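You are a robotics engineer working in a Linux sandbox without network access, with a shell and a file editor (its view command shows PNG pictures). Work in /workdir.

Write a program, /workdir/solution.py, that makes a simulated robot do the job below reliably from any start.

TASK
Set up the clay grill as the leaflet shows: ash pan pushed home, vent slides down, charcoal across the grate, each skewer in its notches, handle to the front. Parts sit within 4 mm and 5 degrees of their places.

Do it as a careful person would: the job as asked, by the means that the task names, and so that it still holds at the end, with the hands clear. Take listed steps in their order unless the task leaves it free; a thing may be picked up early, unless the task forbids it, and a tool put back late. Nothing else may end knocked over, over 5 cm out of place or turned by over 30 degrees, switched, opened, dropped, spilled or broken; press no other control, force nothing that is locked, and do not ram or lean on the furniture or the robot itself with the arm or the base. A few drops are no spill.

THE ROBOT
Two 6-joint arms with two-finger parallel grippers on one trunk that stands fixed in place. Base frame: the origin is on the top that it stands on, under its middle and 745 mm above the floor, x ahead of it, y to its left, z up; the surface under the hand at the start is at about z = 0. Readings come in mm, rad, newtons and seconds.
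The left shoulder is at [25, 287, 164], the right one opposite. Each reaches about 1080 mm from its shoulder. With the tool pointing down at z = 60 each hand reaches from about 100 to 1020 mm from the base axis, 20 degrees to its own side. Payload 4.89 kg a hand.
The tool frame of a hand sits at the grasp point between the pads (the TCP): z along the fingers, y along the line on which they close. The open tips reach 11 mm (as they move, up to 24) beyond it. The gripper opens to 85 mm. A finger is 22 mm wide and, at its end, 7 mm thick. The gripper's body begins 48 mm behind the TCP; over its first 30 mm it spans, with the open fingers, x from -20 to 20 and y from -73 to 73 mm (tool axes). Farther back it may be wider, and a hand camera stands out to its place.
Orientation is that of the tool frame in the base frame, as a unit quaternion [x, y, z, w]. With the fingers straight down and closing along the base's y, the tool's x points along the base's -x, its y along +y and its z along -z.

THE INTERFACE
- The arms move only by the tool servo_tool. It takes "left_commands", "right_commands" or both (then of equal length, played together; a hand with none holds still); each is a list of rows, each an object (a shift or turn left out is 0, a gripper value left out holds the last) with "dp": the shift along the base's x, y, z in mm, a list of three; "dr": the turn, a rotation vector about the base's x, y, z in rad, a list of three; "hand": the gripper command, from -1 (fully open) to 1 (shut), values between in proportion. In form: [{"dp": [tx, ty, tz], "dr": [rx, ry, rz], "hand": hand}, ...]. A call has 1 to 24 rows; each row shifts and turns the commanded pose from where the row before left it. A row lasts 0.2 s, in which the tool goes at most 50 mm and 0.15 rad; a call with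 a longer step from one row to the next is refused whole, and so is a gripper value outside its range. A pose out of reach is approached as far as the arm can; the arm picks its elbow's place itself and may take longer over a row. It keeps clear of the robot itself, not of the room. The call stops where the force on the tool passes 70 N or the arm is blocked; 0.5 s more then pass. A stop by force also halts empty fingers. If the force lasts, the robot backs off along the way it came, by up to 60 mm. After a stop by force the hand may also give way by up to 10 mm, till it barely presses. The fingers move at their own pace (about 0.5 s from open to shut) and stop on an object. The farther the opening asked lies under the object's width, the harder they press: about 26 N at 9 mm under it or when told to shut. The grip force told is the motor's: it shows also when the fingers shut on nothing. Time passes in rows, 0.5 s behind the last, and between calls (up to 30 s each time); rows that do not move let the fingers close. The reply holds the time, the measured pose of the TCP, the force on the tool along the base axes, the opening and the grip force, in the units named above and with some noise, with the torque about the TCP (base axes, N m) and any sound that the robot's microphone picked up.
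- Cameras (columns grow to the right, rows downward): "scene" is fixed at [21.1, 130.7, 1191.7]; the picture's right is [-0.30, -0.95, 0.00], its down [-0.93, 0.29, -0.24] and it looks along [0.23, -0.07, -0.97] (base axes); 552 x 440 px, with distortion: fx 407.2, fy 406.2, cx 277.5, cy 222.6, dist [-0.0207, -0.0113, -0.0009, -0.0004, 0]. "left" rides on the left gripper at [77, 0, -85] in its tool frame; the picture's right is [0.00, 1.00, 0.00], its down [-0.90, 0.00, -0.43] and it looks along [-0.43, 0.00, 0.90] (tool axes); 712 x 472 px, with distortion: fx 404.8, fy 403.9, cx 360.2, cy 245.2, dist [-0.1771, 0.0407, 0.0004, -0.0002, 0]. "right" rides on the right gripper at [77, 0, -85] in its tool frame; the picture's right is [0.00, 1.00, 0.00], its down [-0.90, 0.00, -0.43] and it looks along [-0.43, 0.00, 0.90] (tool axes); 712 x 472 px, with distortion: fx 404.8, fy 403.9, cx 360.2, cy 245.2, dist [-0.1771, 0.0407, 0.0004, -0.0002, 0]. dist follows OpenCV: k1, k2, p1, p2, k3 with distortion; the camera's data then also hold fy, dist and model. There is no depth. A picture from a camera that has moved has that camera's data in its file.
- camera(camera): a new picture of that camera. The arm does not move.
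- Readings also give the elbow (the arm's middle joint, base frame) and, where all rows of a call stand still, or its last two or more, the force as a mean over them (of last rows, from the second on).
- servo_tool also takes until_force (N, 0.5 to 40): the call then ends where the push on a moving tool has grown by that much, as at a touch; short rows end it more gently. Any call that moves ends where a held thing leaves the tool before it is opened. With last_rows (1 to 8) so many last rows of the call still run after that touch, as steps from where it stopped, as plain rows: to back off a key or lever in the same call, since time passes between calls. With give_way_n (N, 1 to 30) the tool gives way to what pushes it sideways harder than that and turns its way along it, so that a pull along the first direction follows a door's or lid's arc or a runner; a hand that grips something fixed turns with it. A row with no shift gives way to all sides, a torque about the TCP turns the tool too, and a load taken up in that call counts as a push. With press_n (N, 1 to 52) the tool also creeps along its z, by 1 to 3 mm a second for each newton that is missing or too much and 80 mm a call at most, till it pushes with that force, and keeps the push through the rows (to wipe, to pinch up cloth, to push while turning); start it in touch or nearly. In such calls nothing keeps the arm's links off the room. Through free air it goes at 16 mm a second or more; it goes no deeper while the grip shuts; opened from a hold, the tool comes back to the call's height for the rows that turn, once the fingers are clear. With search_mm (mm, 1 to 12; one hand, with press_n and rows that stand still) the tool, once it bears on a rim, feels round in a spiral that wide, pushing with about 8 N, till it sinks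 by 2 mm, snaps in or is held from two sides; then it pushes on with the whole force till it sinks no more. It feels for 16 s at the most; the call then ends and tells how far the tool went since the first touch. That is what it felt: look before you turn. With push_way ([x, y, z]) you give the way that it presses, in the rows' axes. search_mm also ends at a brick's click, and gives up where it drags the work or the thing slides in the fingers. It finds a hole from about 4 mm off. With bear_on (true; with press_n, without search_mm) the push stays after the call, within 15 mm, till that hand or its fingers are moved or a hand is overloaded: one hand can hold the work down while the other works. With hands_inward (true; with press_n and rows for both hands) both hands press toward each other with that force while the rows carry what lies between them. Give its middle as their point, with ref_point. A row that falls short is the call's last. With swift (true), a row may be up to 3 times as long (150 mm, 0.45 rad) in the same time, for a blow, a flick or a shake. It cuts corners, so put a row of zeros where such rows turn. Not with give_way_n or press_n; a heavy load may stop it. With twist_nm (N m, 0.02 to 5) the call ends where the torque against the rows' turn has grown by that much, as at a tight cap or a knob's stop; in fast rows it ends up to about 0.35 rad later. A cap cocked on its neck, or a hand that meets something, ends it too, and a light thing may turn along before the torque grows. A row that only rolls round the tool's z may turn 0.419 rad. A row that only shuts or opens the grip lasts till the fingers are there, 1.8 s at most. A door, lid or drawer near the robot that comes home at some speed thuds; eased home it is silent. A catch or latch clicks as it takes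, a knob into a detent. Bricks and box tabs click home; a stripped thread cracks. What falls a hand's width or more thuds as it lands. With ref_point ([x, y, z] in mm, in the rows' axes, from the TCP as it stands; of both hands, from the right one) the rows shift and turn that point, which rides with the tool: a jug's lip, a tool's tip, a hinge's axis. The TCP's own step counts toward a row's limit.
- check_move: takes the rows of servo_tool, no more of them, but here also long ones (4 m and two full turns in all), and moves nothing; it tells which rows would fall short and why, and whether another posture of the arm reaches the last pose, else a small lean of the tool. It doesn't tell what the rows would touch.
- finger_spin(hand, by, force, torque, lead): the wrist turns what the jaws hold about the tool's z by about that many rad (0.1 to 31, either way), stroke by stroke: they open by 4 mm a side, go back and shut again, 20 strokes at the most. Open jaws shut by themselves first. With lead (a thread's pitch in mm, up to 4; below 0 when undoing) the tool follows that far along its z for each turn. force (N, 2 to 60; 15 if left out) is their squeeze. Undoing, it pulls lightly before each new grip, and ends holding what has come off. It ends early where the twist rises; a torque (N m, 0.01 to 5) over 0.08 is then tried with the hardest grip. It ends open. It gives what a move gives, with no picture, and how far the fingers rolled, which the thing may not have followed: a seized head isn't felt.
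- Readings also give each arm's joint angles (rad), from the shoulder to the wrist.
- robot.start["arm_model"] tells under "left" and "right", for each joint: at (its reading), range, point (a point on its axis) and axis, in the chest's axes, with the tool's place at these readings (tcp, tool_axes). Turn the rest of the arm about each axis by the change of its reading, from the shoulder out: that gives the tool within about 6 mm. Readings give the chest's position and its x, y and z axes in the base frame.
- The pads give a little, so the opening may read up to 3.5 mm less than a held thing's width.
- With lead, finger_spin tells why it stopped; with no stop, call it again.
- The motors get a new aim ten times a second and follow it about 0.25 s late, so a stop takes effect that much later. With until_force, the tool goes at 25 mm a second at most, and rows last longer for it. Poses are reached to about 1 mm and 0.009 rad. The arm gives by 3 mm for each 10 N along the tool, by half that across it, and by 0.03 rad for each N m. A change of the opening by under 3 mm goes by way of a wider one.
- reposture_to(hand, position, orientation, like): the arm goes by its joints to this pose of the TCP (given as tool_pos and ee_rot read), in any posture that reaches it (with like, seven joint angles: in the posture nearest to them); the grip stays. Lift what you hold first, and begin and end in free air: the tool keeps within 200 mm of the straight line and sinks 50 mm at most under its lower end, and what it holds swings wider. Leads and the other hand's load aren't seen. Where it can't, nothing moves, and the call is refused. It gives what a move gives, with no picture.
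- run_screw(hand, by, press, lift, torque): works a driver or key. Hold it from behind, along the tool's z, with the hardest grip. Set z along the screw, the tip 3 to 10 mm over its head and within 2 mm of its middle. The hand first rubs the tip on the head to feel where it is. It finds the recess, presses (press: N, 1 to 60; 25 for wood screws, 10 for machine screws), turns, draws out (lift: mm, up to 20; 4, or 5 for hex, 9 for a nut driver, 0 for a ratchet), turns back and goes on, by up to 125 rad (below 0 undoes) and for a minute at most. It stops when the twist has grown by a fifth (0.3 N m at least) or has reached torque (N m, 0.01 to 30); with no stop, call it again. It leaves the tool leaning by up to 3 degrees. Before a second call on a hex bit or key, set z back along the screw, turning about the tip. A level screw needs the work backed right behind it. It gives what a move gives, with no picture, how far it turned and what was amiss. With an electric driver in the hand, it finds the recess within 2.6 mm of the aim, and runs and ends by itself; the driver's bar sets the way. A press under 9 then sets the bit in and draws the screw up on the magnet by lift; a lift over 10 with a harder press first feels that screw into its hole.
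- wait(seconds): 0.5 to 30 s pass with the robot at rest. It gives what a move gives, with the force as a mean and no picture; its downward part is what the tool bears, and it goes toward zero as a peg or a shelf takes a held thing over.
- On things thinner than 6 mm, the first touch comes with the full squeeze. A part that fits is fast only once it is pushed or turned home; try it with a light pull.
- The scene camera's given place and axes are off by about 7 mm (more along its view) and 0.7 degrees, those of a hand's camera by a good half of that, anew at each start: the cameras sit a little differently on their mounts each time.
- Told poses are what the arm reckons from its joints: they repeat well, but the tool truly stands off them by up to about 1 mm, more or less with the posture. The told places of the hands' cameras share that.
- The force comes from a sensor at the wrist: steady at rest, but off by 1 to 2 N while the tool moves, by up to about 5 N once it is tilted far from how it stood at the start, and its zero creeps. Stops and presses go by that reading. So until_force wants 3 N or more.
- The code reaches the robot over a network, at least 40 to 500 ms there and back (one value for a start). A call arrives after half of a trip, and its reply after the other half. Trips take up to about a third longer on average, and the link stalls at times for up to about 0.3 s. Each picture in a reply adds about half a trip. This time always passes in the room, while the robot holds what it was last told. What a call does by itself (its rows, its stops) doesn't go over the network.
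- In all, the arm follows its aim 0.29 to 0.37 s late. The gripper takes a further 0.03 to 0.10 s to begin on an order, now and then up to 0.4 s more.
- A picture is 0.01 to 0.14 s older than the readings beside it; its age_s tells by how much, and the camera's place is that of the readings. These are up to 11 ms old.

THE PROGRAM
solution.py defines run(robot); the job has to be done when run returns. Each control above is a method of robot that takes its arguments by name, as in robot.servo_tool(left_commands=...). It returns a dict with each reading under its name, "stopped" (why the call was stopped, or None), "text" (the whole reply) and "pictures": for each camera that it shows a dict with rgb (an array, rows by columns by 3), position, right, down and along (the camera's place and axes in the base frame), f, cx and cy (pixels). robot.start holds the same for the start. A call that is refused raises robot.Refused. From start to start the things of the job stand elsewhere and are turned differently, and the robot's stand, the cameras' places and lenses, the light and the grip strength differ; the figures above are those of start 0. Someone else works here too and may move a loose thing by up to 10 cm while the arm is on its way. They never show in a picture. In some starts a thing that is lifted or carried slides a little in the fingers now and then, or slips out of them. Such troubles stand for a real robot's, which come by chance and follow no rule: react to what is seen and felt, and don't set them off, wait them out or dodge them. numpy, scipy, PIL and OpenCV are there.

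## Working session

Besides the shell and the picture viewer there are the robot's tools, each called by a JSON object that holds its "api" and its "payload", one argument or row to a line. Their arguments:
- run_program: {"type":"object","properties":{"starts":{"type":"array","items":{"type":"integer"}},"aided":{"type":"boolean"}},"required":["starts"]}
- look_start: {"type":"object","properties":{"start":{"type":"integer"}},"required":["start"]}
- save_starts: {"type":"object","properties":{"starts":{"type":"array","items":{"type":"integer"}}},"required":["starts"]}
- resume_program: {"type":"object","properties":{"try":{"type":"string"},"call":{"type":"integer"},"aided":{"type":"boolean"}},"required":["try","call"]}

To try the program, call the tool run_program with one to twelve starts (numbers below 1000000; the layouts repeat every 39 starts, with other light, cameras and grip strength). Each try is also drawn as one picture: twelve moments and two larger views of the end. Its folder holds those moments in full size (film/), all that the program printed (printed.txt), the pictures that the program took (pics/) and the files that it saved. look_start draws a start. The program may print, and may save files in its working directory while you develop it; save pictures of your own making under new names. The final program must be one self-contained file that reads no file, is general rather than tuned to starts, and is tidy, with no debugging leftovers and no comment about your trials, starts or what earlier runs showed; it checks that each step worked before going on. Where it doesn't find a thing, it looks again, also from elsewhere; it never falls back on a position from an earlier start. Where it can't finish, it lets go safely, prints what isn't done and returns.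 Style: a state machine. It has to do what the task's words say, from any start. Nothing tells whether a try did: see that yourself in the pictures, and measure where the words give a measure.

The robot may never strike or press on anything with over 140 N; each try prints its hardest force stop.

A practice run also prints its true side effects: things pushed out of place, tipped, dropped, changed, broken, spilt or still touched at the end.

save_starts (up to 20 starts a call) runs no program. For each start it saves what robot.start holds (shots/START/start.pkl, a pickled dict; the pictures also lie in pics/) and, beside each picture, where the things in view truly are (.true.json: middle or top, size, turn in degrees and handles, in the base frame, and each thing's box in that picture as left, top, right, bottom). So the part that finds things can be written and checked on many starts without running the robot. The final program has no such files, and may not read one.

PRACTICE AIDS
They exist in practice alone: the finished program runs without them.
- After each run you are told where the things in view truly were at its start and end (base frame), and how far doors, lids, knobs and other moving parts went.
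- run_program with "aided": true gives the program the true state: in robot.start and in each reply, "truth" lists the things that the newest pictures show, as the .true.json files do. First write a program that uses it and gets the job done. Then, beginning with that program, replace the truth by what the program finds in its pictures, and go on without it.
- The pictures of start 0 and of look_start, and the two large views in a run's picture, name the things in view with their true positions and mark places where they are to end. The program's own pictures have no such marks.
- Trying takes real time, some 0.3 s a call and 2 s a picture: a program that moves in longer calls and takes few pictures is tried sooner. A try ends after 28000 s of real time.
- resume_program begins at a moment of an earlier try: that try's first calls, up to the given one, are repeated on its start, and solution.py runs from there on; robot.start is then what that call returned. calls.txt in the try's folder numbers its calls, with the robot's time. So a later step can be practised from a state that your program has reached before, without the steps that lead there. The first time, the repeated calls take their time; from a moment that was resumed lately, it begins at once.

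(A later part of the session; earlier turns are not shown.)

```bash
cd /workdir; cat dev/src/30_arm.py dev/src/50_vision.py
```

```text
# -------------------------------------------------------------------------- the robot's body

FULL_GAP = 85.0
DOWN = turn(Y, math.pi)
LINK_BEADS = block_diag(*(np.linspace((1, 0), (0, 1), count) for count in (4, 4, 14, 4, 12, 5, 4, 4)))


def tip_reach(gap):
    """How far the finger tips stand beyond the grasp point; they swing on a link."""
    return math.sqrt(57.15 ** 2 - ((gap - 10) / 2) ** 2) - 32.95


def finger_joints(gap):
    """The finger tip's reach, and the ends of one finger's outer and inner link."""
    half, tip = gap / 2, tip_reach(gap)
    outer = np.array([[0, half + 24, tip - 45], [0, 56 + 0.1 * gap, -60 - 0.32 * gap]])
    inner = np.array([[0, half + 8, tip - 44], [0, 13, -70]])
    return tip, outer, inner


def finger_pads(gap):
    tip = tip_reach(gap)
    return doubled(box(11, (gap / 2, gap / 2 + 7), (tip - 37.5, tip)))


def finger_mounts(gap):
    """What carries the pads, as the hand's own camera has it in the way."""
    tip, outer, inner = finger_joints(gap)
    back = box(7.5, (gap / 2 + 7, gap / 2 + 13.5), (tip - 40, tip - 4))
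    knuckle = box(14, (gap / 2, gap / 2 + 32), (tip - 56, tip - 37))
    return doubled(back + knuckle + beam(*outer, 14, 8) + beam(*inner, 19.5, 7))


@functools.lru_cache(maxsize=200)
def hand_balls(gap):
    """The gripper and its camera, in the tool frame."""
    tip, outer, inner = finger_joints(gap)
    half = gap / 2
    finger = [beads([x, half + 3.5, tip - 3.5], [x, half + 3.5, tip - 34], 3.5, 6)
              for x in (-7.5, -2.5, 2.5, 7.5)]
    for side in (-1, 1):
        finger += [beads([4 * side, half + 9, tip - 11], [4 * side, half + 9, tip - 36], 4, 4),
                   beads(*(outer + 7 * side * X), 8, 5), beads(*(inner + 12 * side * X), 8, 4)]
    finger = np.vstack(finger)
    collar = [(26 * math.cos(a), 26 * math.sin(a), -114, 12) for a in np.arange(8) * math.pi / 4]
    body = [(0, 0, -68, 20), (0, 22, -85, 21), (0, -22, -85, 21), (0, 0, -138, 38),
            (81, 0, -98, 20), (52, 0, -117, 10), (-43, 0, -93, 16), (-43, 0, -110, 16)]
    return np.vstack([finger, finger * [1, -1, 1, 1], collar, body])


def bulk_of(balls):
    """A hand's balls without those of the finger pads."""
    return balls[balls[:, 3] > 5]


class Linkage:
    """Kinematics of one arm, with its elbow up and its wrist pointing outward."""

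    def __init__(self, start, name):
        model = start["arm_model"][name]
        points = np.array(model["point"])
        self.side = 1 if name == "left" else -1
        self.base = points[0] + start["chest position"]
        self.limits = np.delete(np.array(model["range"]), 2, axis=0)
        across = np.array(model["axis"][1])
        flat = points - np.outer(points @ across, across)
        self.upper, self.fore = np.linalg.norm(flat[3:5] - flat[2:4], axis=1)
        self.offset = abs((points[5] - points[0]) @ across)
        self.wrist = abs((points[6] - points[5]) @ model["axis"][5])
        self.hand = abs((model["tcp"] - points[5]) @ model["axis"][6])

    def skeleton(self, joints):
        """Elbow and wrist in the arm's plane, the ways across it and along the wrist, the tool."""
        heading = -self.side * joints[0]
        out = np.array([math.cos(heading), math.sin(heading), 0])
        across = np.array([-out[1], out[0], 0])
        leans = joints[1], joints[1] + joints[2], joints[1] + joints[2] - joints[3] + math.pi / 2
        upper, fore, along = (math.sin(lean) * out + math.cos(lean) * Z for lean in leans)
        elbow = self.base + self.upper * upper
        wrist = elbow + self.fore * fore
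        inward = -self.side * across
        under = math.cos(leans[2]) * out - math.sin(leans[2]) * Z
        tool_z = math.sin(joints[4]) * under + math.cos(joints[4]) * inward
        aside = math.cos(joints[4]) * under - math.sin(joints[4]) * inward
        tool_x = -math.cos(joints[5]) * along - math.sin(joints[5]) * aside
        tool = shift(*(wrist + self.offset * inward + self.wrist * along + self.hand * tool_z))
        tool[:3, :3] = np.c_[tool_x, np.cross(tool_z, tool_x), tool_z]
        return elbow, wrist, inward, along, tool

    def tool(self, joints):
        return self.skeleton(joints)[4]

    def solve(self, tool):
        """The joint angles for a tool pose, or None where it is out of reach."""
        tool_x, tool_z = tool[:3, 0], tool[:3, 2]
        centre = tool[:3, 3] - self.hand * tool_z - self.base
        radius = math.hypot(*centre[:2])
        if radius < self.offset + 10:
            return None
        heading = math.atan2(centre[1], centre[0]) + self.side * math.asin(self.offset / radius)
        out = np.array([math.cos(heading), math.sin(heading), 0])
        inward = self.side * np.array([out[1], -out[0], 0])
        bend = math.acos(np.clip(tool_z @ inward, -1, 1))
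        lean = math.atan2(-tool_z[2], tool_z @ out)
        along = math.sin(lean) * out + math.cos(lean) * Z
        wrist = centre - self.wrist * along
        far, high = wrist @ out, wrist[2]
        cosine = (far ** 2 + high ** 2 - self.upper ** 2 - self.fore ** 2) / (2 * self.upper * self.fore)
        if abs(cosine) > 1:
            return None
        elbow = math.acos(cosine)
        shoulder = math.atan2(far, high) - math.atan2(
            self.fore * math.sin(elbow), self.upper + self.fore * cosine)
        under = math.cos(lean) * out - math.sin(lean) * Z
        aside = math.cos(bend) * under - math.sin(bend) * inward
        return np.array([wrapped(-self.side * heading), shoulder, elbow,
                         shoulder + elbow - lean + math.pi / 2, bend,
                         math.atan2(-tool_x @ aside, -tool_x @ along)])

    def slack(self, joints):
        """The least angle to the end of a joint's range, a stretched elbow or a stretched wrist."""
        return min((joints - self.limits[:, 0]).min() - 0.05, (self.limits[:, 1] - joints).min() - 0.05,
                   joints[2] - 0.22, joints[4] - 0.45, math.pi - 0.45 - joints[4])

    def links(self, joints):
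        """Column, shoulder, upper arm, elbow, forearm and three wrist links: ends and radius."""
        elbow, wrist, inward, along, tool = self.skeleton(joints)
        base, corner = self.base, wrist + self.offset * inward
        centre = corner + self.wrist * along
        return [(base - 130 * Z, base + 20 * Z, 62), (base + 40 * inward, base + 158 * inward, 60),
                (base + 138 * inward, elbow + 138 * inward, 50),
                (elbow + 27 * inward, elbow + 147 * inward, 56),
                (elbow + 7 * inward, wrist + 7 * inward, 40),
                (wrist - 13 * inward, wrist + 127 * inward, 41),
                (corner - 10 * along, centre + 10 * along, 41),
                (centre - 20 * tool[:3, 2], centre + 80 * tool[:3, 2], 41)]

    def balls(self, joints):
        """The links as balls, in groups: column and shoulder, upper arm, forearm, wrist."""
        ends = np.array([[*start, radius, *end, radius] for start, end, radius in self.links(joints)])
        return np.split(LINK_BEADS @ ends.reshape(-1, 4), (8, 22, 38))

    def solid(self, joints):
        return union(beam(start, end, radius).grown([0, 0, 0.7 * radius])
                     for start, end, radius in self.links(joints))


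def joint_angles(reply, name):
    return np.delete(np.array(reply[name + "_joint angles"], float), 2)




# ------------------------------------------------------------------------------------- seeing

CAMERA_MOUNT = shift(76.7, 0, -84.4) @ turn(Y, -math.asin(0.4302)) @ turn(Z, math.pi / 2)


class Placed:
    """A thing with its pose: in the base frame or, while a hand holds it, in the tool frame."""

    def __init__(self, shape, pose, held=False):
        self.shape, self.pose, self.held = shape, pose, held

    def solid(self):
        return self.shape.solid.at(self.pose)

    def balls(self):
        return moved_balls(self.pose, self.shape.balls)

    def sunk(self, solid):
        """How deep the thing and a solid reach into each other."""
        near = solid.near(self.balls(), 0)
        return -min(near.gap(self.balls()), self.solid().distance(near.skin(11.0)).min(initial=0))

    def pivot(self):
        """The frame in which the pose is corrected."""
        return np.eye(4) if self.held else shift(*self.pose[:3, 3])

    def correct(self, step):
        self.pose = self.pivot() @ nudge(step) @ inverse(self.pivot()) @ self.pose


class View:
    """A picture of a hand camera, with what of the robot stood in its way."""

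    def __init__(self, picture, position, mount, gap, arms):
        self.rgb = cv2.GaussianBlur(picture["rgb"].astype(np.float32), (0, 0), 0.6)
        self.focus, self.centre = (picture["f"], picture["fy"]), (picture["cx"], picture["cy"])
        self.bend = picture["dist"][:4]
        axes = Rotation.from_matrix(np.c_[picture["right"], picture["down"], picture["along"]])
        self.tool = shift(*position)
        self.tool[:3, :3] = axes.as_matrix() @ CAMERA_MOUNT[:3, :3].T
        self.mount, self.gap = mount, gap
        self.fingers = (finger_pads(gap) + finger_mounts(gap)).at(self.tool)
        self.arms = arms
        self.colours = None
        streaks = cv2.blur(self.rgb.sum(2), (1, 5))[::3]
        self.grain = 1.5 * float(np.percentile(np.abs(streaks[:, 2:] - streaks[:, :-2]), 30)) + 0.1

    def camera(self):
        return self.tool @ self.mount.pose

    def eye(self):
        return self.camera()[:3, 3]

    def project(self, points):
        """The pixels of points, and which of them lie in the picture."""
        local = moved(inverse(self.camera()), points)
        x, y = local[:, :2].T / np.maximum(local[:, 2], 1.0)
        k1, k2, p1, p2 = self.bend
        square = x * x + y * y
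        scale = 1 + k1 * square + k2 * square ** 2
        bent = np.c_[x * scale + 2 * p1 * x * y + p2 * (square + 2 * x * x),
                     y * scale + 2 * p2 * x * y + p1 * (square + 2 * y * y)]
        pixels = bent * self.focus + self.centre
        size = np.array(self.rgb.shape[1::-1])
        return pixels, (local[:, 2] > 20) & (pixels > 3).all(1) & (pixels < size - 4).all(1)

    def hidden(self, points, solid):
        return (self.fingers.grown(1.5) + self.arms + solid).crossed(self.eye(), points)

    def colour_map(self):
        """Brightness, redness and greenness of each pixel against the table's wood."""
        if self.colours is None:
            level = np.log(self.rgb + 0.04 * np.percentile(self.rgb, 75))
            colours = level @ np.float32([[1 / 3, 1, -0.5], [1 / 3, 0, 1], [1 / 3, -1, -0.5]])
            some = colours[:300:3, ::3].reshape(-1, 3)
            warm = (some[:, 1] > 0.33) & (np.abs(some[:, 2]) < 0.2)
            self.colours = colours - np.median(some[warm] if warm.any() else some, axis=0)
        return self.colours


def sample(image, pixels):
    pixels = pixels.astype(np.float32)
    return cv2.remap(image, pixels[..., 0], pixels[..., 1], cv2.INTER_LINEAR,
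                     borderMode=cv2.BORDER_REPLICATE)


def tinted(colours, tint):
    """How far colours are of a tint, from 0 to 1."""
    low, high = np.array(TINTS[tint]).T
    off = np.maximum(low - colours, colours - high) / TINT_BLUR
    return (1 - off.max(-1)).clip(0, 1).astype(np.float32)


class Chart:
    """The pictures laid onto a level plane, each spot from the camera most nearly above it."""

    def __init__(self, views, area, height, cell, solid):
        (x0, x1), (y0, y1) = area
        self.cell = cell
        self.spots = np.dstack(np.meshgrid(np.arange(x0, x1, cell), np.arange(y0, y1, cell), [height]))
        size, thin = self.spots.shape[:2], max(1, round(7 / cell))
        coarse = self.spots[::thin, ::thin]
        self.colours, best = np.zeros((*size, 3), np.float32), np.zeros(size)
        for view in views:
            rays = coarse - view.eye()
            merit = -rays[..., 2] / np.linalg.norm(rays, axis=2) ** 2
            merit *= view.project(coarse.reshape(-1, 3))[1].reshape(merit.shape)
            merit[merit > 0] *= ~view.hidden(coarse[merit > 0], solid)
            merit = cv2.erode(merit, np.ones((2, 2)), anchor=(0, 0))
            merit = merit.repeat(thin, 0).repeat(thin, 1)[:size[0], :size[1]]
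            better = merit > best
            pixels = np.zeros((*size, 2))
            pixels[better] = view.project(self.spots[better])[0]
            self.colours[better] = sample(view.colour_map(), pixels)[better]
            best[better] = merit[better]
        self.seen = best > 0

    def share(self, tint):
        return np.where(self.seen, tinted(self.colours, tint), np.float32(0.25))

    def matches(self, look, symmetry, count):
        """The best places for a look, as pairs of score and pose."""
        reach = max(np.linalg.norm(np.array(solid.edges())[..., :2], axis=2).max() for *_, solid in look)
        ticks = np.arange(-math.ceil(reach / self.cell + 7), math.ceil(reach / self.cell + 8)) * self.cell
        plane = np.dstack(np.meshgrid(ticks, ticks, [0.0]))
        stencils = []
        for tint, weight, solid in look:
            flat = Solid(solid.poses, solid.halves + 999 * Z)
            distance = flat.distance(plane.reshape(-1, 3)).reshape(plane.shape[:2])
            inside = (0.5 - distance / self.cell).clip(0, 1)
            stencil = inside / inside.sum()
            if tint != "wood":
                around = (distance > 1.5 * self.cell) & (distance < 6 * self.cell)
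                stencil -= around / around.sum()
            stencils.append((self.share(tint), (weight * stencil).astype(np.float32)))
        steps = math.ceil(2 * math.pi / symmetry * reach / (2.2 * self.cell))
        best, yaws = np.full(self.seen.shape, -1, np.float32), np.zeros(self.seen.shape)
        middle = (len(ticks) // 2,) * 2
        for yaw in np.arange(steps) * 2 * math.pi / symmetry / steps:
            spin = cv2.getRotationMatrix2D(middle, -yaw / DEG, 1)
            score = sum(cv2.filter2D(share, -1, cv2.warpAffine(stencil, spin, stencil.shape))
                        for share, stencil in stencils)
            yaws[score > best] = yaw
            best = np.maximum(best, score)
        found = []
        for _ in range(count):
            row, column = np.unravel_index(best.argmax(), best.shape)
            found.append((float(best[row, column]), standing(*self.spots[row, column, :2], yaws[row, column])))
            cv2.circle(best, (int(column), int(row)), round(24 / self.cell), -1, -1)
        return found


class Trace:
    """How strong the picture's edges are across each edge mark of a thing, within a reach."""

    STEP = 0.5

    def __init__(self, view, thing, solid, spread, reach):
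        parent = view.tool if thing.held else np.eye(4)
        pose, eye = parent @ thing.pose, view.eye()
        rows = thing.shape.edges_seen(moved(inverse(pose), eye))
        points, ways = moved(pose, rows[:, :3]), rows[:, 3:6] @ pose[:3, :3].T
        pixels, keep = view.project(points)
        if thing.shape is not PADS:
            keep[keep] = ~view.hidden(points[keep], solid)
        rows, points, ways, pixels = rows[keep], points[keep], ways[keep], pixels[keep]
        along = view.project(points + ways)[0] - pixels
        self.weights = rows[:, 7] * (np.linalg.norm(along, axis=1) * rows[:, 6] / 4).clip(0, 1)
        along = unit(along)
        across = along[:, ::-1] * (-1, 1)
        pull = np.stack([((view.project(points + 0.1 * axis)[0] - pixels) * across).sum(1) / 0.1
                         for axis in (X, Y, Z)], axis=1)
        self.slopes = {}
        for item, frame, sign in ((thing, parent @ thing.pivot(), 1), (view.mount, view.tool @ view.mount.pivot(), -1)):
            moments = np.cross(points - frame[:3, 3], pull)
            self.slopes[item] = sign * np.c_[pull @ frame[:3, :3], moments @ frame[:3, :3]]
        swing = np.linalg.norm(self.slopes[thing] * spread, axis=1).max(initial=0)
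        self.reach = math.ceil(min(reach + 2.2 * swing, 90))
        self.pixels, self.across, self.vagueness = pixels, across, 1 + np.abs(rows[:, 8:9]) / 8
        if len(points):
            self.measure(view, along)

    def measure(self, view, along):
        """An edge counts as far as it stands out of the grain, and a mark as far as it lies in the light."""
        offsets = np.arange(-self.reach - 1.5, self.reach + 1.6, self.STEP)
        line = self.pixels[:, None] + offsets[:, None] * self.across[:, None]
        profile = sum(sample(view.rgb, line + step * along[:, None]) for step in np.linspace(-4.5, 4.5, 7)) / 7
        change = profile[:, 4:] - profile[:, :-4]
        level = uniform_filter1d(profile, 25, axis=1)[:, 2:-2] + 10
        shading = (change * unit(level)).sum(2)
        contrast = np.sqrt(shading ** 2 + 9 * ((change ** 2).sum(2) - shading ** 2).clip(0))
        before, middle, after = contrast[:, :-2], contrast[:, 1:-1], contrast[:, 2:]
        peak = (middle > before) & (middle >= after)
        fine = 0.5 * (before - after) / np.minimum(before - 2 * middle + after, -1e-6)
        self.places = offsets[3:-3] + self.STEP * fine * peak
        faint = np.hypot(0.08 * np.linalg.norm(level[:, 1:-1], axis=2), 2.5 * view.grain)
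        self.strength = peak * middle ** 4 / (middle ** 4 + faint ** 4)
        light = profile[:, np.abs(offsets) < 4].mean(2).max(1)
        self.light = light ** 2 / (light ** 2 + (10 * view.grain) ** 2)

    def scores(self, offsets, blur):
        """The edge strength met by each column of offsets."""
        width = 2 * round(blur / self.STEP) + 1
        table = uniform_filter1d(maximum_filter1d(self.strength, width, axis=1), width, axis=1)
        table[:, [0, -1]] = table.mean(1, keepdims=True)
        columns = ((offsets + self.reach) / self.STEP + 0.5).astype(int).clip(0, table.shape[1] - 1)
        return self.weights @ np.take_along_axis(table, columns, axis=1)

    def nearest(self, offsets, width):
        """For each mark, the way to the likeliest edge and how far it can be trusted.

        Shading makes the outline of a round thing vaguer than an edge.
        """
        misses = self.places - offsets[:, None]
        trust = self.strength * np.exp(-0.5 * (misses / width / self.vagueness) ** 2)
        best = trust.argmax(1)[:, None]
        return (np.take_along_axis(table, best, axis=1)[:, 0] for table in (misses, trust))


def traces(views, thing, solid, spread=0.0, reach=5.0):
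    found = [Trace(view, thing, solid, spread, reach) for view in views]
    return [trace for trace in found if trace.weights.sum() > 0.5]


def rough_fit(views, thing, solid, spread):
    """Moves a thing to where most of its edges are met, by a narrowing random search."""
    found = traces(views, thing, solid, spread)
    if not found:
        return
    random = np.random.default_rng(0)
    total = sum(trace.weights.sum() for trace in found)
    swing = max(trace.reach for trace in found) - 5
    best, scale = np.zeros((1, 6)), 1.1
    while True:
        steps = np.r_[best, best[random.integers(len(best), size=900)] + scale * random.normal(size=(900, 6))]
        steps *= spread > 0
        blur = max(0.7, 0.11 * scale * swing)
        score = sum(trace.scores(trace.slopes[thing] @ (steps * spread).T, blur) for trace in found)
        best = steps[np.argsort(0.004 * (steps ** 2).sum(1) - score / total)[:25]]
        if scale * swing < 1.5:
            break
        scale *= 0.45
    thing.correct(best[0] * spread)


def fine_fit(sights, spreads, widths=(1.6, 1.0)):
    """Adjusts poses and camera mounts, each within its spread, till the edges match."""
    items = list(spreads)
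    spread = np.concatenate([spreads[item] for item in items])
    done = np.zeros(len(spread))
    for width in widths:
        found = [trace for sight in sights for trace in traces(*sight, reach=2 + 2 * width)]
        slopes = [np.hstack([trace.slopes.get(item, np.zeros((len(trace.weights), 6))) for item in items])
                  * spread for trace in found]
        step = np.zeros(len(spread))
        for _ in range(5):
            stiffness, push = np.eye(len(spread)), -(done + step)
            for trace, slope in zip(found, slopes):
                misses, trust = trace.nearest(slope @ step, width)
                weighted = slope.T * trust * trace.weights
                stiffness, push = stiffness + weighted @ slope, push + weighted @ misses
            step += np.linalg.solve(stiffness, push)
        done += step
        for item, part in zip(items, (step * spread).reshape(-1, 6)):
            item.correct(part)


SURE = 0.7


class Support(namedtuple("Support", "share seen")):
    """The share of a thing's edge marks that the pictures bear out, and how many of them are in view."""

    def balance(self):
        """The marks that are borne out less those that are not."""
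        return self.seen * (2 * self.share - 1)


def support(views, thing, solid):
    """Marks that run one way can't show a shift along it, so the way that is least borne out counts most."""
    met, shown = np.zeros((2, 3, 3))
    for trace in traces(views, thing, solid):
        _, trust = trace.nearest(np.zeros(len(trace.weights)), 1.3)
        ways, trust = unit(trace.slopes[thing][:, :3]), (trust / 0.6).clip(0, 1)
        weights = trace.weights * trace.light
        met += ways.T * weights * trust @ ways
        shown += ways.T * weights @ ways
    share = met.trace() / (shown.trace() + 3)
    weakest = eigh(met + 2 * share * np.eye(3), shown + 2 * np.eye(3), eigvals_only=True)[0]
    return Support(0.3 * share + 0.7 * weakest, shown.trace())


def spread_of(sideways, spin, rise=0.0, tilt=0.0):
    return np.array([sideways, sideways, rise, tilt * DEG, tilt * DEG, spin * DEG])


def locate(views, thing, solid, spread):
    """Fits one thing to the pictures and returns its support."""
    rough_fit(views, thing, solid, spread)
    fine_fit([(views, thing, solid)], {thing: spread})
    return support(views, thing, solid)


def make_pads():
    tip, inner = tip_reach(FULL_GAP), FULL_GAP / 2
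    lines = [((11, side * y, tip - 34), (11, side * y, tip - 5)) for side in (-1, 1) for y in (inner, inner + 7)]
    lines += [((-7, side * inner, tip), (7, side * inner, tip)) for side in (-1, 1)]
    lines += [((-11, side * inner, tip - 30), (-11, side * inner, tip - 5)) for side in (-1, 1)]
    return Shape("finger pads", finger_pads(FULL_GAP), None, lines, outline=0, spacing=1.5)


PADS = make_pads()


def best_fit(views, thing, solid, spread, starts):
    """Fits a thing from each of some poses, keeps the best fit and returns its support."""
    fits = []
    for thing.pose in starts:
        fits.append((locate(views, thing, solid, spread), thing.pose))
    best, thing.pose = max(fits, key=lambda fit: fit[0].balance())
    return best


def refit(views, thing, solid, near, far, starts):
    """Fits a thing near where it is believed to be, unless a wider fit from other starts is clearly better."""
    first = locate(views, thing, solid, near)
    if first.share > 0.92 or not starts:
        return first
    rival = Placed(thing.shape, thing.pose, thing.held)
    second = best_fit(views, rival, solid, far, starts)
    if second.share < first.share + 0.1 or second.balance() < first.balance() + 0.14 * max(first.seen, second.seen):
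        return first
    thing.pose = rival.pose
    return second


def calibrate_by_pads(views):
    """Corrects the place of a camera on its hand by where it shows the open fingers."""
    pads, spread = Placed(PADS, np.eye(4), held=True), spread_of(2.5, 0, 4)
    best_fit(views[:2], pads, Solid(), spread, [shift(x, y) for x in range(-10, 11, 5) for y in range(-10, 11, 5)])
    best_fit(views, pads, Solid(), spread, [shift(*pads.pose[:2, 3], z) for z in range(-18, 19, 4)])
    views[0].mount.correct(np.r_[-pads.pose[:3, 3], 0, 0, 0])


def calibrate_by_grill(views, grill):
    """Corrects a camera's mount and the grill's pose together, and returns the grill's support."""
    pads = Placed(PADS, np.eye(4), held=True)
    rough_fit(views, grill, Solid(), spread_of(4, 2))
    spreads = {grill: spread_of(5, 2, 0.3), views[0].mount: spread_of(3, 0.5, 3, 0.5)}
    for widths in ((7, 7, 5, 4), (2.5, 1.6, 1, 1)):
        fine_fit([(views, grill, Solid()), (views[-1:], pads, Solid())], spreads, widths)
    return min(support([view], grill, Solid()).share for view in views[-2:])


def likely_places(views, shape, area, solid, count, level=0.0, least=0.45):
    """Where in an area and on a level the pictures have the look of a shape, as pairs of score and pose."""
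    height, cell, patches = shape.look
    symmetry = 2 if shape in SKEWERS else len(shape.turns)
    found = Chart(views, area, level + height, cell, solid).matches(patches, symmetry, count)
    flips = (0, math.pi) if shape in SKEWERS else (0,)
    return [(score, pose @ turn(Z, flip)) for score, pose in found if score > least for flip in flips]


def find_standing(views, shape, area, solid, count, ground):
    """Up to so many things of a shape that stand in an area beside a solid, the surest first."""
    cell = shape.look[1]
    spread = spread_of(1.3 * cell, 40 * cell / shape.radius + 0.5)
    found = []
    for score, pose in likely_places(views, shape, area, solid, count + 3):
        thing = Placed(shape, pose @ shift(z=ground(pose) + shape.height))
        share = locate(views, thing, solid, spread).share
        if share > SURE:
            found.append((score + 2 * share, thing))
    things = []
    for _, thing in sorted(found, key=lambda pair: -pair[0]):
        if thing.sunk(solid) < 3:
            things.append(thing)
            solid += thing.solid()
    return things[:count]


def settled(shape, pose, bed):
    """The pose in which a thing comes to rest when it is let down level onto a solid."""
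    level = standing(*pose[:2, 3], yaw_of(pose))
    points = moved(level, shape.skin[:, :3])
    needs = bed.heights(points) - points[:, 2]
    plane = np.c_[np.ones(len(points)), points[:, :2] - pose[:2, 3]]
    rise, *slope = linprog(plane.mean(0), -plane, -needs, bounds=[(0, None), (-0.6, 0.6), (-0.6, 0.6)]).x
    return shift(*pose[:2, 3], rise) @ turn(np.arctan([slope[1], -slope[0], 0]), 1) @ turn(Z, yaw_of(pose))


def front_shown(views, pose):
    """Whether the grill's side toward -y of a pose bears the red seal; None where none shows it."""
    seal = moved(pose, [SEAL + (x, 0, z) for x in (-3, 0, 3) for z in (-3, 0, 3)])
    shares = []
    for view in views:
        pixels, inside = view.project(seal)
        facing = unit(view.eye() - seal[4]) @ -pose[:3, 1]
        if facing > 0.22 and inside.all() and not view.hidden(seal, Solid()).any():
            shares.append(tinted(sample(view.colour_map(), pixels[None]), "red").mean())
    return bool(max(shares) > 0.4) if shares else None


def station(eye, target, heading):
    """The tool pose with the camera at an eye, looking at a target, its fingers on one side."""
    along = unit(np.subtract(target, eye))
    right = unit(np.cross([math.cos(heading), math.sin(heading), 0], along))
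    camera = shift(*eye)
    camera[:3, :3] = np.c_[right, np.cross(along, right), along]
    return camera @ inverse(CAMERA_MOUNT)
```

```bash
cd /workdir; cat dev/sim.py | head -120; cat dev/drops.py; cat dev/debug.py; cat dev/only.py; cat dev/suspect.py; ls runs | tail -20
```

```text
"""planning-level simulation: python3 sim.py [-v] N.."""
import sol
from p1 import *
class Fake:
    class Refused(Exception): pass
    def __init__(s,start):
        s.start=start;s.K={h:Linkage(start,h) for h in('left','right')};s.rows=0
        s.P={h:Hand(s,h).pose for h in s.K};s.gap={h:85.0 for h in s.K};s.J={h:joint_angles(start,h) for h in s.K}
    def reply(s,stop=None):
        r={'stopped':stop,'text':''}
        for h in s.K:
            r[h+'_tool_pos']=s.P[h][:3,3];r[h+'_ee_rot']=Rotation.from_matrix(s.P[h][:3,:3]).as_quat();r[h+'_finger_gap']=s.gap[h]
            r[h+'_joint angles']=np.insert(s.J[h],2,0);r[h+'_wrist_force']=[0,0,0];r[h+'_grasp_force']=20
        return r
    def wait(s,**k): return s.reply()
    def check_move(s,**k): return s.reply()
    def servo_tool(s,left_commands=None,right_commands=None,**k):
        h='left' if left_commands else 'right'
        for row in left_commands or right_commands:
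            s.rows+=1
            if 'hand' in row:
                g=42.5*(1-row['hand']);s.gap[h]=g if g>0.5 or not s.job.plan else s.job.plan.grip.width
            if 'dp' in row:
                P=turn(row['dr'],1)@s.P[h];P[:3,3]=s.P[h][:3,3]+row['dp'];J=s.K[h].solve(P)
                if J is None or s.K[h].slack(J)<-0.05 or np.abs(J-s.J[h]).max()>0.9: return s.reply('fell short (sim)')
                s.P[h]=P;s.J[h]=J
        return s.reply()
def desc(p):
    z=p.grip.tool[:3,2]
    return f'{p.hand.name[0]}{round(math.degrees(math.acos(-z[2])))}/{p.cost:.0f}'
def simulate(n,out,edit=None):
    shop0=shop_for(n);r=Fake(shop0.robot.start);job=Job(r);r.job=job;shop=job.shop
    shop.things=shop0.things;shop.grill,shop.leaflet=shop0.grill,shop0.leaflet;shop.fence()
    if edit: edit(shop)
    sol.locate=sol.refit=sol.support=lambda *a:Support(1.0,100);sol.calibrate_by_grill=lambda *a:1.0
    Workshop.look=lambda s,h:type('V',(),dict(mount=h.mount))()
    sol.print=lambda *a:out.append('<'+' '.join(map(str,a))+'>')
    Job.recheck=lambda *a:None
    job.survey();job.calibrate();job.surveyed=True
    for s,k in job.missing().items():
        PARTS[s]-=k
        for g in [g for g in GOALS if g.shape is s][-k:]: shop.seated[g.name]=Placed(s,shop.grill.pose@g.place)
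    if not hasattr(Job,'_choose'): Job._choose=Job.choose
    def choose(j):
        r=Job._choose(j);p=j.plan
        if r==j.make_room: out.append(f'push{j.planner.push_needed()}')
        if r==j.approach: out.append(p.goal.name.split()[-1][:3]+':'+desc(p) if p.goal.name else f'[{p.thing.shape.name.split()[-1]} {desc(p)} ->{p.goal.place[:2,3].round()}]')
        return r
    Job.choose=choose
    job.survey=job.choose
    job.run();return job
if __name__=='__main__':
  P0=PARTS.copy()
  for n in map(int,sys.argv[1:]):
    out=[];t0=time.time();PARTS.clear();PARTS.update(P0);job=simulate(n,out)
    print(n,round(time.time()-t0),job.robot.rows,' '.join(out).replace('<The grill is set up.>','OK'),flush=True)


# ---- practice drops
_rng=np.random.default_rng(int(abs(_time.time()))%100000)
_dropped=set()
DROP_CHANCE={PAN:0.3,GRATE:0.4,FRAME:0.4}
_carry=Job.carry
def _carry2(job):
    p=job.plan
    if not p.goal.name or p.goal.name in _dropped: return _carry(job)
    _dropped.add(p.goal.name)
    if _rng.random()>DROP_CHANCE.get(p.goal.shape,0.5): return _carry(job)
    hand=p.hand;legs=[];move=hand.move
    hand.move=lambda path,**k:legs.append(path)
    try: _carry(job)
    finally: del hand.move
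    path=stepwise([hand.aim]+[q for l in legs for q in l],40)
    k=max(2,int(round(_rng.random()**0.7*(len(path)-1))))
    if k>2: hand.move(path[1:k-1])
    rows=[dict(dp=a.tolist(),dr=b.tolist(),hand=float(np.clip(1-2*(p.grip.width+25)/85,-1,1))) for a,b in (difference(*q) for q in zip(path[k-2:k],path[k-1:k+1]))]
    hand.send(rows);hand.set_gap(0)
    P=hand.pose@hand.load.pose
    print('DROP',p.goal.name,f'{k}/{len(path)-1}',moved(inverse(job.shop.grill.pose),P[:3,3]).round())
    raise Setback('dropped')
Job.carry=_carry2


# ---- development hooks
import pickle, time as _time
np.set_printoptions(precision=1, suppress=True, linewidth=170)
import builtins
def print(*a):
    with open('log.txt','a') as f: builtins.print(*a,file=f)
    if str(a[0])[:4] in('Setb','Not ','The ','Ther','call','Move','DROP'): builtins.print(*[str(x)[:90] for x in a])
_N={'clay grill':GRILL,'ash pan':PAN,'fire grate':GRATE,'charcoal log':LOG,'rim frame':FRAME,'notched bar':BAR,'vent slide':SLIDE,'dumpling skewer':DUMPLING,'leek skewer':LEEK,'meatball skewer':MEATBALL,'square dish':DISH,'leaflet':LEAFLET}
_D=dict(job=None,state='',n=0,calls=0,t=0.0,truth=[])
def _true(shape,pose):
    c=moved(pose,np.array(shape.solid.edges()).reshape(-1,3));mid=(np.array(shape.solid.edges()).reshape(-1,3));mid=moved(pose,(mid.min(0)+mid.max(0))/2)
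    T=[t for t in _D['truth'] if _N.get(t['name']) is shape]
    if not T: return ''
    t=min(T,key=lambda t:np.linalg.norm(mid-t['centre']))
    dy=(yaw_of(pose)/DEG-t['yaw']+180/len(shape.turns))%(360/len(shape.turns))-180/len(shape.turns)
    return f"vs truth {mid-t['centre']} yaw {dy:.1f} tilt {math.degrees(math.acos(min(1,pose[2,2]))):.1f}/{t['tilt']}"
def _where(r,h):
    j=_D['job']
    try:
        T=shift(*r[h+'_tool_pos']);T[:3,:3]=Rotation.from_quat(r[h+'_ee_rot']).as_matrix()
        d,r2=difference(j.plan.goal.place,inverse(j.shop.base(j.plan.goal))@T@j.plan.hand.load.pose);return f'{d} {r2/DEG}'
    except Exception: return ''
_seen=[]
def _watch():
    j=_D['job'];first=not _seen
    for t in _D['truth']:
        if t['name'] in _N and not any(n==t['name'] and np.linalg.norm(np.subtract(c,t['centre']))<3.5 for n,c in _seen):
            _seen.append((t['name'],t['centre']))
            if sum(n==t['name'] for n,c in _seen)>{'charcoal log':3,'vent slide':2,'notched bar':2}.get(t['name'],1) and not(j.plan and j.plan.thing.shape is _N[t['name']] and _D['state'] in('align','verify')):
                print('   MOVED',_D['state'],t['name'],t['centre'],t['yaw'],'tilt',t['tilt'])
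class _Robot:
    def __init__(s,r): s.r=r;s.start=r.start;s.Refused=r.Refused
    def __getattr__(s,k):
        f=getattr(s.r,k)
        def g(**a):
            r=f(**a);_D['calls']+=1;_D['t']=r.get('time',_D['t'])
            if k=='camera': _D['truth']=r.get('truth') or [];_D['pic']=r['pictures'][a['camera']];_watch()
            elif r.get('stopped') or 'sound' in r['text'].lower():
                h='left' if 'left_commands' in a else 'right'
                print('      stop:',(r.get('stopped') or '').replace('the force on the tool changed by as much as was asked; the commanded pose now lies on the row\'s line, as far along as the tool got','touch'),np.array(r[h+'_wrist_force']),'at',_where(r,h),[l for l in r['text'].split('\n') if 'sound' in l.lower()])
            return r
        return g
_look=Workshop.look
def _look2(shop,hand):
    v=_look(shop,hand);_D['n']+=1;v.n=_D['n']
    pic=dict(_D['pic']);pic['rgb']=cv2.imencode('.png',pic['rgb'])[1]
    idx=lambda t:(t.shape.name,t.pose.copy(),t.held)
    pickle.dump(dict(pic=pic,hand=hand.name,tool=hand.pose,gap=hand.gap,mount=hand.mount.pose,arms=(v.arms.poses,v.arms.halves),truth=_D['truth'],state=_D['state'],
        joints={h.name:h.joints for h in shop.hands},seated={k:shop.things.index(t) for k,t in shop.seated.items()},lead=_D.get('lead'),things=[idx(t) for t in shop.things+[h.load for h in shop.hands if h.load]]),open(f'v{v.n:03}.pkl','wb'))
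    return v
Workshop.look=_look2
_depth=[0]
def _logged(f):
    def g(views,thing,solid,spread,*a):
        before=thing.pose.copy();_depth[0]+=1;s=f(views,thing,solid,spread,*a);_depth[0]-=1
        if not _depth[0] and _D['state'] not in('find_parts','sweep') and not _D.get('quiet') and thing.shape is not PADS:
            d,r=difference(before,thing.pose);P=views[-1].tool@thing.pose if thing.held else thing.pose
            print(f"    fit v{[v.n for v in views]} {thing.shape.name}{' held' if thing.held else ''} s={s.share:.2f} last={np.array(support(views[-1:],thing,solid)).round(2).tolist()} d={d} r={r/DEG}",_true(thing.shape,P))
        return s
    return g
locate=_logged(locate);refit=_logged(refit)
def _wrap(name):
    f=getattr(Job,name)
    def g(job):
        known=[id(t) for t in job.shop.things];_D['state']=name;t0=_time.process_time();r=f(job);p=job.plan
        if name=='choose' and r==job.approach:
            z=p.grip.tool[:3,2];print(f"[{_D['calls']} t={_D['t']:.0f}] PLAN {p.thing.shape.name} at {p.thing.pose[:3,3]} -> {p.goal.name or p.goal.place[:2,3]} {p.hand.name} lean {math.degrees(math.acos(-z[2])):.0f} x {p.grip.tool[:3,0]} open {p.grip.opening} cost {p.cost:.1f} cpu {_time.process_time()-t0:.1f}")
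        if name=='grip': print('    gap',p.hand.gap,p.hand.squeeze)
        if name=='seat' and r==job.release:
            B=job.shop.base(p.goal);d,r2=difference(p.goal.place,inverse(B)@p.hand.pose@p.hand.load.pose);print('    seated off',d,r2/DEG,'squeeze',p.hand.squeeze,'tries',job.tries)
        if name=='seat' and r!=job.release: print('    not seated, try',job.tries)
        if name=='verify' and p.goal.name:
            d,r2=difference(p.goal.place,inverse(job.shop.grill.pose)@p.thing.pose);print('    VERIFY',p.goal.name,d,r2/DEG)
        if name in('inspect','sweep','make_room','review','sight_grill','second_look'): print(f"[{_D['calls']} t={_D['t']:.0f}] {name} up to v{_D['n']}",[f'{t.shape.name} {_true(t.shape,t.pose)}' for t in job.shop.things if id(t) not in known],[s.name for s in job.missing()])
        if name in('find_parts','inspect'): print('   found',[(t.shape.name[:6],*t.pose[:2,3].round().astype(int).tolist(),round(yaw_of(t.pose)/DEG)) for t in job.shop.things if id(t) not in known],f'cpu {_time.process_time()-t0:.1f}')
        return r
    setattr(Job,name,g)
for _n in 'survey find_grill calibrate find_front find_parts inspect sweep make_room sight_grill free_hand choose approach grip carry align seat release verify recover let_go review second_look finish'.split():
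    if hasattr(Job,_n): _wrap(_n)
def _quiet(name):
    f=getattr(Job,name)
    def g(*a):
        _D['quiet']=1
        try: return f(*a)
        finally: _D['quiet']=0
    setattr(Job,name,g)
_quiet('hunt');_quiet('search')
_lose=Job.lose
def _lose2(job,t): _D['lead']=(t.shape.name,t.pose.copy());_lose(job,t)
Job.lose=_lose2
def run(robot):
    _D['job']=Job(_Robot(robot));_D['job'].run();print('calls',_D['calls'],'pics',_D['n'],'time',_D['t'],'cpu',_time.process_time())
del GOALS[1:7]


_review=Job.review
def _review2(job):
    first=not _D.get('rev');_D['rev']=1
    r=_review(job);print('    suspects',[g.name for g,_ in job.suspects])
    if first: job.suspects+=[(g,job.shop.seated[g.name].pose) for g in GOALS[:7]]
    return r
Job.review=_review2
029_start29
030_start29
031_start10
031_start11
031_start13
031_start14
031_start16
031_start17
032_start20
032_start24
032_start25
032_start26
032_start27
032_start28
033_start31
033_start33
033_start36
033_start52
033_start56
033_start63
```

```bash
cd /workdir; grep -h "PLAN vent" runs/03*/log.txt | awk '{for(i=1;i<=NF;i++) if($i=="lean") print $(i-1),$(i+1),$(i+2),$(i+3),$(i+4),$(i+5),$(i+6),$(i+7)}' | sort | uniq -c | sort -rn | head -20; grep -n -A25 "PLAN vent" runs/033_start63/log.txt | cut -c1-200 | head -90
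```

```text
     18 left 25 x [-0.9 0. 0.4] open 28
     11 right 25 x [-0.9 0. 0.4] open 28
      3 left 10 x [-1. 0. 0.2] open 28
      3 left 0 x [-1. 0. -0.] open 28
      2 right 20 x [-0.9 0. 0.3] open 28
      2 right 10 x [-1. 0. 0.2] open 28
      1 right 0 x [-1. 0. -0.] open 28
      1 left 8 x [-1. 0. -0.1] open 28
      1 left 20 x [-0.9 0. 0.3] open 28
      1 left 0 x [-0. 1. -0.] open 17
16:[59 t=145] PLAN vent slide at [ 327.8 -144.7    0. ] -> right vent slide left lean 25 x [-0.9  0.   0.4] open 28 cost 2.7 cpu 1.6
17-    fit v[21] vent slide s=0.96 last=[0.96, 100.3] d=[ 0.6 -0.3 -0.5] r=[ 0.   0.  -0.5] vs truth [ 0.4 -0.1 -0.5] yaw -0.6 tilt 0.0/0
18-    fit v[21, 22] vent slide s=0.92 last=[0.95, 107.96] d=[-0.4 -0.1  0.5] r=[0.  0.  0.1] vs truth [ 0.  -0.2  0. ] yaw -0.5 tilt 0.0/0
19-    gap 10.0 36.2
20-    fit v[23] vent slide held s=0.97 last=[0.97, 95.02] d=[-1.   0.1  2.7] r=[-0.3 -3.9 -0. ] vs truth [ 0.3 -0.4 -0.7] yaw 0.3 tilt 4.1/4
21-    fit v[23] grill s=0.99 last=[0.99, 96.17] d=[ 0.5 -0.1  0.3] r=[ 0.  0. -0.] vs truth [ 0.7 -1.   5.5] yaw 0.4 tilt 0.0/0
22-    fit v[23, 24] vent slide held s=0.99 last=[0.97, 94.63] d=[-0.1 -0.   0.1] r=[-0. -0. -0.] vs truth [ 0.3 -0.2 -1.4] yaw 0.2 tilt 0.3/0
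23-    fit v[24] grill s=0.99 last=[0.99, 88.38] d=[-0.   0.1 -0.2] r=[0. 0. 0.] vs truth [ 0.7 -0.9  5. ] yaw 0.4 tilt 0.0/0
24-    seated off [ 0.7 -0.2 -0.8] [-0.   0.  -0.2] squeeze 37.0 tries 0
25-    fit v[25, 26] grill s=0.99 last=[0.99, 218.68] d=[ 0.2  0.4 -0.3] r=[ 0.  0. -0.] vs truth [ 0.8 -0.5  4.9] yaw 0.4 tilt 0.0/0
26-    fit v[25, 26] vent slide s=0.69 last=[0.63, 77.46] d=[ 0.2 -1.  -0.8] r=[ 0.1 -0.2  0. ] vs truth [ 0.4  0.1 -0.8] yaw 0.4 tilt 0.3/0
27-    VERIFY right vent slide [ 1.   0.2 -0.6] [0.2 0.1 0. ]
28:[86 t=191] PLAN vent slide at [332.7 -69.9   0. ] -> left vent slide left lean 0 x [-1.  0. -0.] open 28 cost 10.7 cpu 0.6
29-    fit v[27] vent slide s=0.93 last=[0.93, 93.64] d=[ 0.1  0.  -0.2] r=[0.  0.  0.1] vs truth [-0.1  0.1 -0.2] yaw 0.2 tilt 0.0/0
30-   MOVED approach vent slide [268.0, -119.0, 22.0] 87.0 tilt 0
31-    fit v[27, 28] vent slide s=0.33 last=[0.0, 95.27] d=[ 0.   0.1 -0.3] r=[0. 0. 0.] vs truth [64.9 49.2 -0.5] yaw -5.8 tilt 0.0/0
32-Setback: the vent slide is not where it was seen
33-    fit v[29] grill s=1.00 last=[1.0, 318.21] d=[-0.4  0.1 -0.2] r=[ 0.  0. -0.] vs truth [ 0.4 -0.4  5.1] yaw 0.4 tilt 0.0/0
34-[100 t=220] sight_grill up to v29 [] ['vent slide']
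35-    fit v[30, 31, 32, 33] grill s=0.99 last=[0.94, 38.02] d=[ 0.1  0.2 -0.3] r=[0.  0.  0.1] vs truth [ 0.6 -0.2  5. ] yaw 0.5 tilt 0.0/0
36-    fit v[30, 31, 32, 33] log s=0.99 last=[0.94, 44.82] d=[ 0.2 -0.2 -0.5] r=[0. 0. 0.] vs truth [ 0.2  0.2 -0.7] yaw 0.3 tilt 0.0/0
37-    fit v[30, 31, 32, 33] log s=0.99 last=[0.94, 47.42] d=[ 0.1 -0.2  0.2] r=[ 0.   0.  -0.2] vs truth [-0.3 -0.2 -0. ] yaw 0.2 tilt 0.0/0
38-    fit v[30, 31, 32, 33] vent slide s=0.95 last=[0.91, 62.63] d=[ 0. -0.  0.] r=[ 0.  0. -0.] vs truth [ 0.3 -0.3  0. ] yaw -0.6 tilt 0.0/0
39-    fit v[30, 31, 32, 33] ash pan s=0.93 last=[0.89, 49.81] d=[ 0.6  0.  -1.4] r=[ 0.3 -0.1  0. ] vs truth [ 1.1  0.3 -0.1] yaw 0.5 tilt 0.2/0
40-    fit v[30, 31, 32, 33] vent slide s=0.87 last=[0.86, 64.61] d=[-0.3 -0.7  1.9] r=[0.2 0.2 0.1] vs truth [ 0.2 -0.4  1.1] yaw 0.6 tilt 0.4/0
41-[108 t=230] inspect up to v33 ['vent slide vs truth [ 0.3 -0.3  0. ] yaw -0.6 tilt 0.0/0'] []
42-   found [('vent s', 268, -119, 86)] cpu 2.4
43:[108 t=230] PLAN vent slide at [ 268.3 -119.3    0. ] -> left vent slide left lean 25 x [-0.9  0.   0.4] open 28 cost 3.5 cpu 1.2
44-    fit v[34] vent slide s=0.93 last=[0.93, 101.66] d=[-0.3 -0.2 -0.5] r=[ 0.   0.  -0.1] vs truth [ 0.  -0.5 -0.5] yaw -0.7 tilt 0.0/0
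45-    fit v[34, 35] vent slide s=0.88 last=[0.85, 106.63] d=[0.1 0.2 0.4] r=[ 0.  0. -0.] vs truth [ 0.1 -0.3 -0.1] yaw -0.7 tilt 0.0/0
46-    gap 10.0 36.8
47-    fit v[36] vent slide held s=0.85 last=[0.85, 98.42] d=[-0.2  0.1  3.8] r=[ 0.2 -2.4 -0.1] vs truth [ 0.2 -1.1  0.1] yaw -0.4 tilt 2.5/7
48-    fit v[36] grill s=0.99 last=[0.99, 106.86] d=[-0.3  0.1 -0.1] r=[ 0.   0.  -0.1] vs truth [ 0.3 -0.   5.1] yaw 0.4 tilt 0.0/0
49-    fit v[36, 37] vent slide held s=0.85 last=[0.85, 96.83] d=[-0.  -0.   0.1] r=[0.  0.  0.1] vs truth [-0.  -1.4 -0.2] yaw -0.5 tilt 0.3/5
50-    fit v[37] grill s=0.99 last=[0.99, 88.31] d=[-0.3  0.1 -0.3] r=[ 0.  0. -0.] vs truth [0.1 0.1 4.9] yaw 0.4 tilt 0.0/0
51-      stop: stopped in row 8 (left hand): touch [ 1.  -3.3 -0.1] at [ 0.9  0.8 40.2] [ 0.2 -0.1 -0. ] []
52-    not seated, try 1
53-    fit v[38] vent slide held s=0.84 last=[0.84, 97.87] d=[ 0.2 -0.  -0.3] r=[0.  0.1 0.1] vs truth [-0.1 -1.   0.5] yaw 0.3 tilt 0.4/5
54-    fit v[38] grill s=0.99 last=[0.99, 88.71] d=[ 0.   0.1 -0.3] r=[ 0.  0. -0.] vs truth [0.1 0.3 4.9] yaw 0.4 tilt 0.0/0
55-      stop: stopped in row 8 (left hand): touch [ 1.7 -0.6  0.4] at [-0.6 -0.6 41.7] [-0.3 -0.  -0.1] []
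56-    not seated, try 2
57-    fit v[39] vent slide held s=0.85 last=[0.85, 97.91] d=[-0.1 -0.   0.1] r=[-0.  -0.1  0. ] vs truth [-0.4 -1.1  0.8] yaw 0.3 tilt 0.2/5
58-    fit v[39] grill s=0.99 last=[0.99, 87.57] d=[ 0.1 -0.3 -0.2] r=[0. 0. 0.] vs truth [ 0.2 -0.   5.1] yaw 0.4 tilt 0.0/0
59-      stop: stopped in row 8 (left hand): touch [ 1.6  0.3 -1.7] at [ 0.7  0.8 40.1] [ 0.1 -0.  -0. ] []
60-    not seated, try 3
61-    fit v[40] vent slide held s=0.84 last=[0.84, 97.85] d=[ 0.1  0.  -0.2] r=[-0.1 -0.  -0.1] vs truth [ 0.  -1.6  0.2] yaw 0.3 tilt 0.2/5
62-    fit v[40] grill s=0.99 last=[0.99, 89.5] d=[ 0.1 -0.1 -0.4] r=[0. 0. 0.] vs truth [ 0.3 -0.1  4.9] yaw 0.4 tilt 0.0/0
63-      stop: stopped in row 8 (left hand): touch [ 0.9 -0.8  0.4] at [-1.4  0.8 41.9] [ 0.1  0.2 -0.1] []
64-    not seated, try 4
65-    fit v[41] vent slide held s=0.84 last=[0.84, 97.09] d=[-0.1 -0.1  0.3] r=[0.1 0.  0.2] vs truth [-0.3 -1.   0.1] yaw 0.2 tilt 0.3/5
66-    fit v[41] grill s=0.99 last=[0.99, 89.24] d=[-0.1  0.  -0.2] r=[0. 0. 0.] vs truth [ 0.2 -0.   5. ] yaw 0.5 tilt 0.0/0
67-      stop: stopped in row 8 (left hand): touch [ 1.3 -0.4  0.5] at [-0.1  1.7 41.2] [-0.2  0.   0.3] []
68-    not seated, try 5
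--
78:[158 t=314] PLAN vent slide at [440.  259.4   0. ] -> left vent slide right lean 25 x [-0.9  0.   0.4] open 28 cost 3.6 cpu 1.0
79-    fit v[44] vent slide s=0.91 last=[0.91, 104.68] d=[-3.5  1.7  0.2] r=[ 0.  0. -0.] vs truth [-0.5  0.1  0.2] yaw -0.0 tilt 0.0/0
80-    fit v[44, 45] vent slide s=0.84 last=[0.84, 109.24] d=[-0.1  0.2  0.7] r=[ 0.  0. -0.] vs truth [-0.6  0.3  0.8] yaw -0.1 tilt 0.0/0
81-    gap 10.0 36.5
82-    fit v[46] vent slide held s=0.76 last=[0.76, 102.99] d=[2.2 0.2 0.2] r=[-0.1 -0.1 -0.2] vs truth [ 0.4 -0.9  2.7] yaw -0.3 tilt 0.2/4
83-    fit v[46] grill s=0.99 last=[0.99, 83.43] d=[ 0.6  0.1 -0.4] r=[0.  0.  0.1] vs truth [ 0.6 -0.   4.9] yaw 0.5 tilt 0.0/0
84-      stop: stopped in row 8 (right hand): touch [-0.1  1.7 -0.3] at [ 1.2 -0.1 40.8] [ 0.1 -0.5  0. ] []
85-    not seated, try 1
86-    fit v[47] vent slide held s=0.77 last=[0.77, 102.86] d=[-0.2 -0.1  0.5] r=[0.1 0.  0.1] vs truth [-0.3 -0.8  2.3] yaw 0.5 tilt 0.6/4
87-    fit v[47] grill s=0.99 last=[0.99, 80.46] d=[-0.   0.1 -0.3] r=[0. 0. 0.] vs truth [0.6 0.1 4.9] yaw 0.6 tilt 0.0/0
88-      stop: stopped in row 8 (right hand): touch [-0.1 -2.4 -3.3] at [ 1.5  0.3 39.4] [-0.4 -0.8 -0.1] []
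89-    not seated, try 2
90-    fit v[48] vent slide held s=0.78 last=[0.78, 102.59] d=[-0.2  0.   0.3] r=[-0. -0. -0.] vs truth [ 0.  -0.7  1.4] yaw 0.4 tilt 0.7/4
91-    fit v[48] grill s=0.98 last=[0.98, 79.32] d=[ 0.  -0.1 -0.6] r=[ 0.  0. -0.] vs truth [0.6 0.  4.6] yaw 0.5 tilt 0.0/0
92-      stop: stopped in row 8 (right hand): touch [-0.3  2.3 -1.7] at [ 1.  -0.1 40. ] [ 0.  -0.3 -0.1] []
93-    not seated, try 3
94-    fit v[49] vent slide held s=0.79 last=[0.79, 102.96] d=[-0.1 -0.   0.3] r=[ 0.1  0.  -0. ] vs truth [ 0.8 -0.9  2.2] yaw 0.4 tilt 0.1/4
95-    fit v[49] grill s=0.99 last=[0.99, 80.5] d=[ 0.3  0.1 -0.1] r=[0. 0. 0.] vs truth [0.9 0.1 5.2] yaw 0.5 tilt 0.0/0
96-      stop: stopped in row 8 (right hand): touch [-0.7  0.5  1.2] at [-0.7  0.1 42.6] [ 0.1 -0.2 -0.1] []
97-    not seated, try 4
98-    fit v[50] vent slide held s=0.80 last=[0.8, 102.77] d=[-0.1  0.   0.2] r=[-0.1  0.  -0.1] vs truth [ 0.8 -0.7  1.5] yaw -0.0 tilt 0.4/4
99-    fit v[50] grill s=0.99 last=[0.99, 80.44] d=[-0.1 -0.2 -0.4] r=[ 0.  0. -0.] vs truth [ 0.8 -0.1  4.8] yaw 0.5 tilt 0.0/0
100-      stop: stopped in row 8 (right hand): touch [-0.8  0.1  0. ] at [ 0.8  1.5 39.8] [-0.1 -0.1 -0.2] []
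101-    not seated, try 5
102-    fit v[51] vent slide held s=0.82 last=[0.82, 102.54] d=[-0.2  0.   0.4] r=[-0.  -0.  -0.1] vs truth [-0.5 -0.8  1.1] yaw 0.3 tilt 0.6/4
103-    fit v[51] grill s=0.99 last=[0.99, 80.4] d=[-0.3 -0.  -0.5] r=[0. 0. 0.] vs truth [ 0.5 -0.1  4.8] yaw 0.5 tilt 0.0/0
--
110:[211 t=415] PLAN vent slide at [440.  259.4   0. ] -> left vent slide right lean 20 x [-0.9  0.   0.3] open 28 cost 4.1 cpu 1.0
111-    fit v[53] vent slide s=0.90 last=[0.9, 105.68] d=[-3.5  2.  -0.1] r=[ 0.   0.  -0.6] vs truth [-0.5 -0.6 -0.1] yaw -0.6 tilt 0.0/0
112-    fit v[53, 54] vent slide s=0.85 last=[0.87, 112.76] d=[-0.2  0.3  0.5] r=[0.  0.  0.3] vs truth [-0.7 -0.2  0.5] yaw -0.2 tilt 0.0/0
113-    gap 10.0 36.2
114-    fit v[55] vent slide held s=0.90 last=[0.9, 86.53] d=[-0.2  0.1  0.2] r=[-0.1 -0.3 -0.1] vs truth [ 0.   0.6 -0.1] yaw 0.4 tilt 0.4/0
115-    fit v[55] grill s=0.98 last=[0.98, 99.83] d=[ 0.4  0.2 -0.5] r=[ 0.  0. -0.] vs truth [ 0.7 -0.1  4.7] yaw 0.5 tilt 0.0/0
116-      stop: stopped in row 9 (right hand): touch [-0.5  0.1  1.3] at [-0.6  0.2  0.3] [-0.1  0.2 -0. ] []
117-    seated off [-0.6  0.2  0.3] [-0.1  0.2 -0. ] squeeze 36.4 tries 0
118-    fit v[56, 57] grill s=0.76 last=[0.48, 119.33] d=[-0.1  0.2 -0.4] r=[ 0.  0. -0.] vs truth [0.6 0.  4.9] yaw 0.5 tilt 0.0/0
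```

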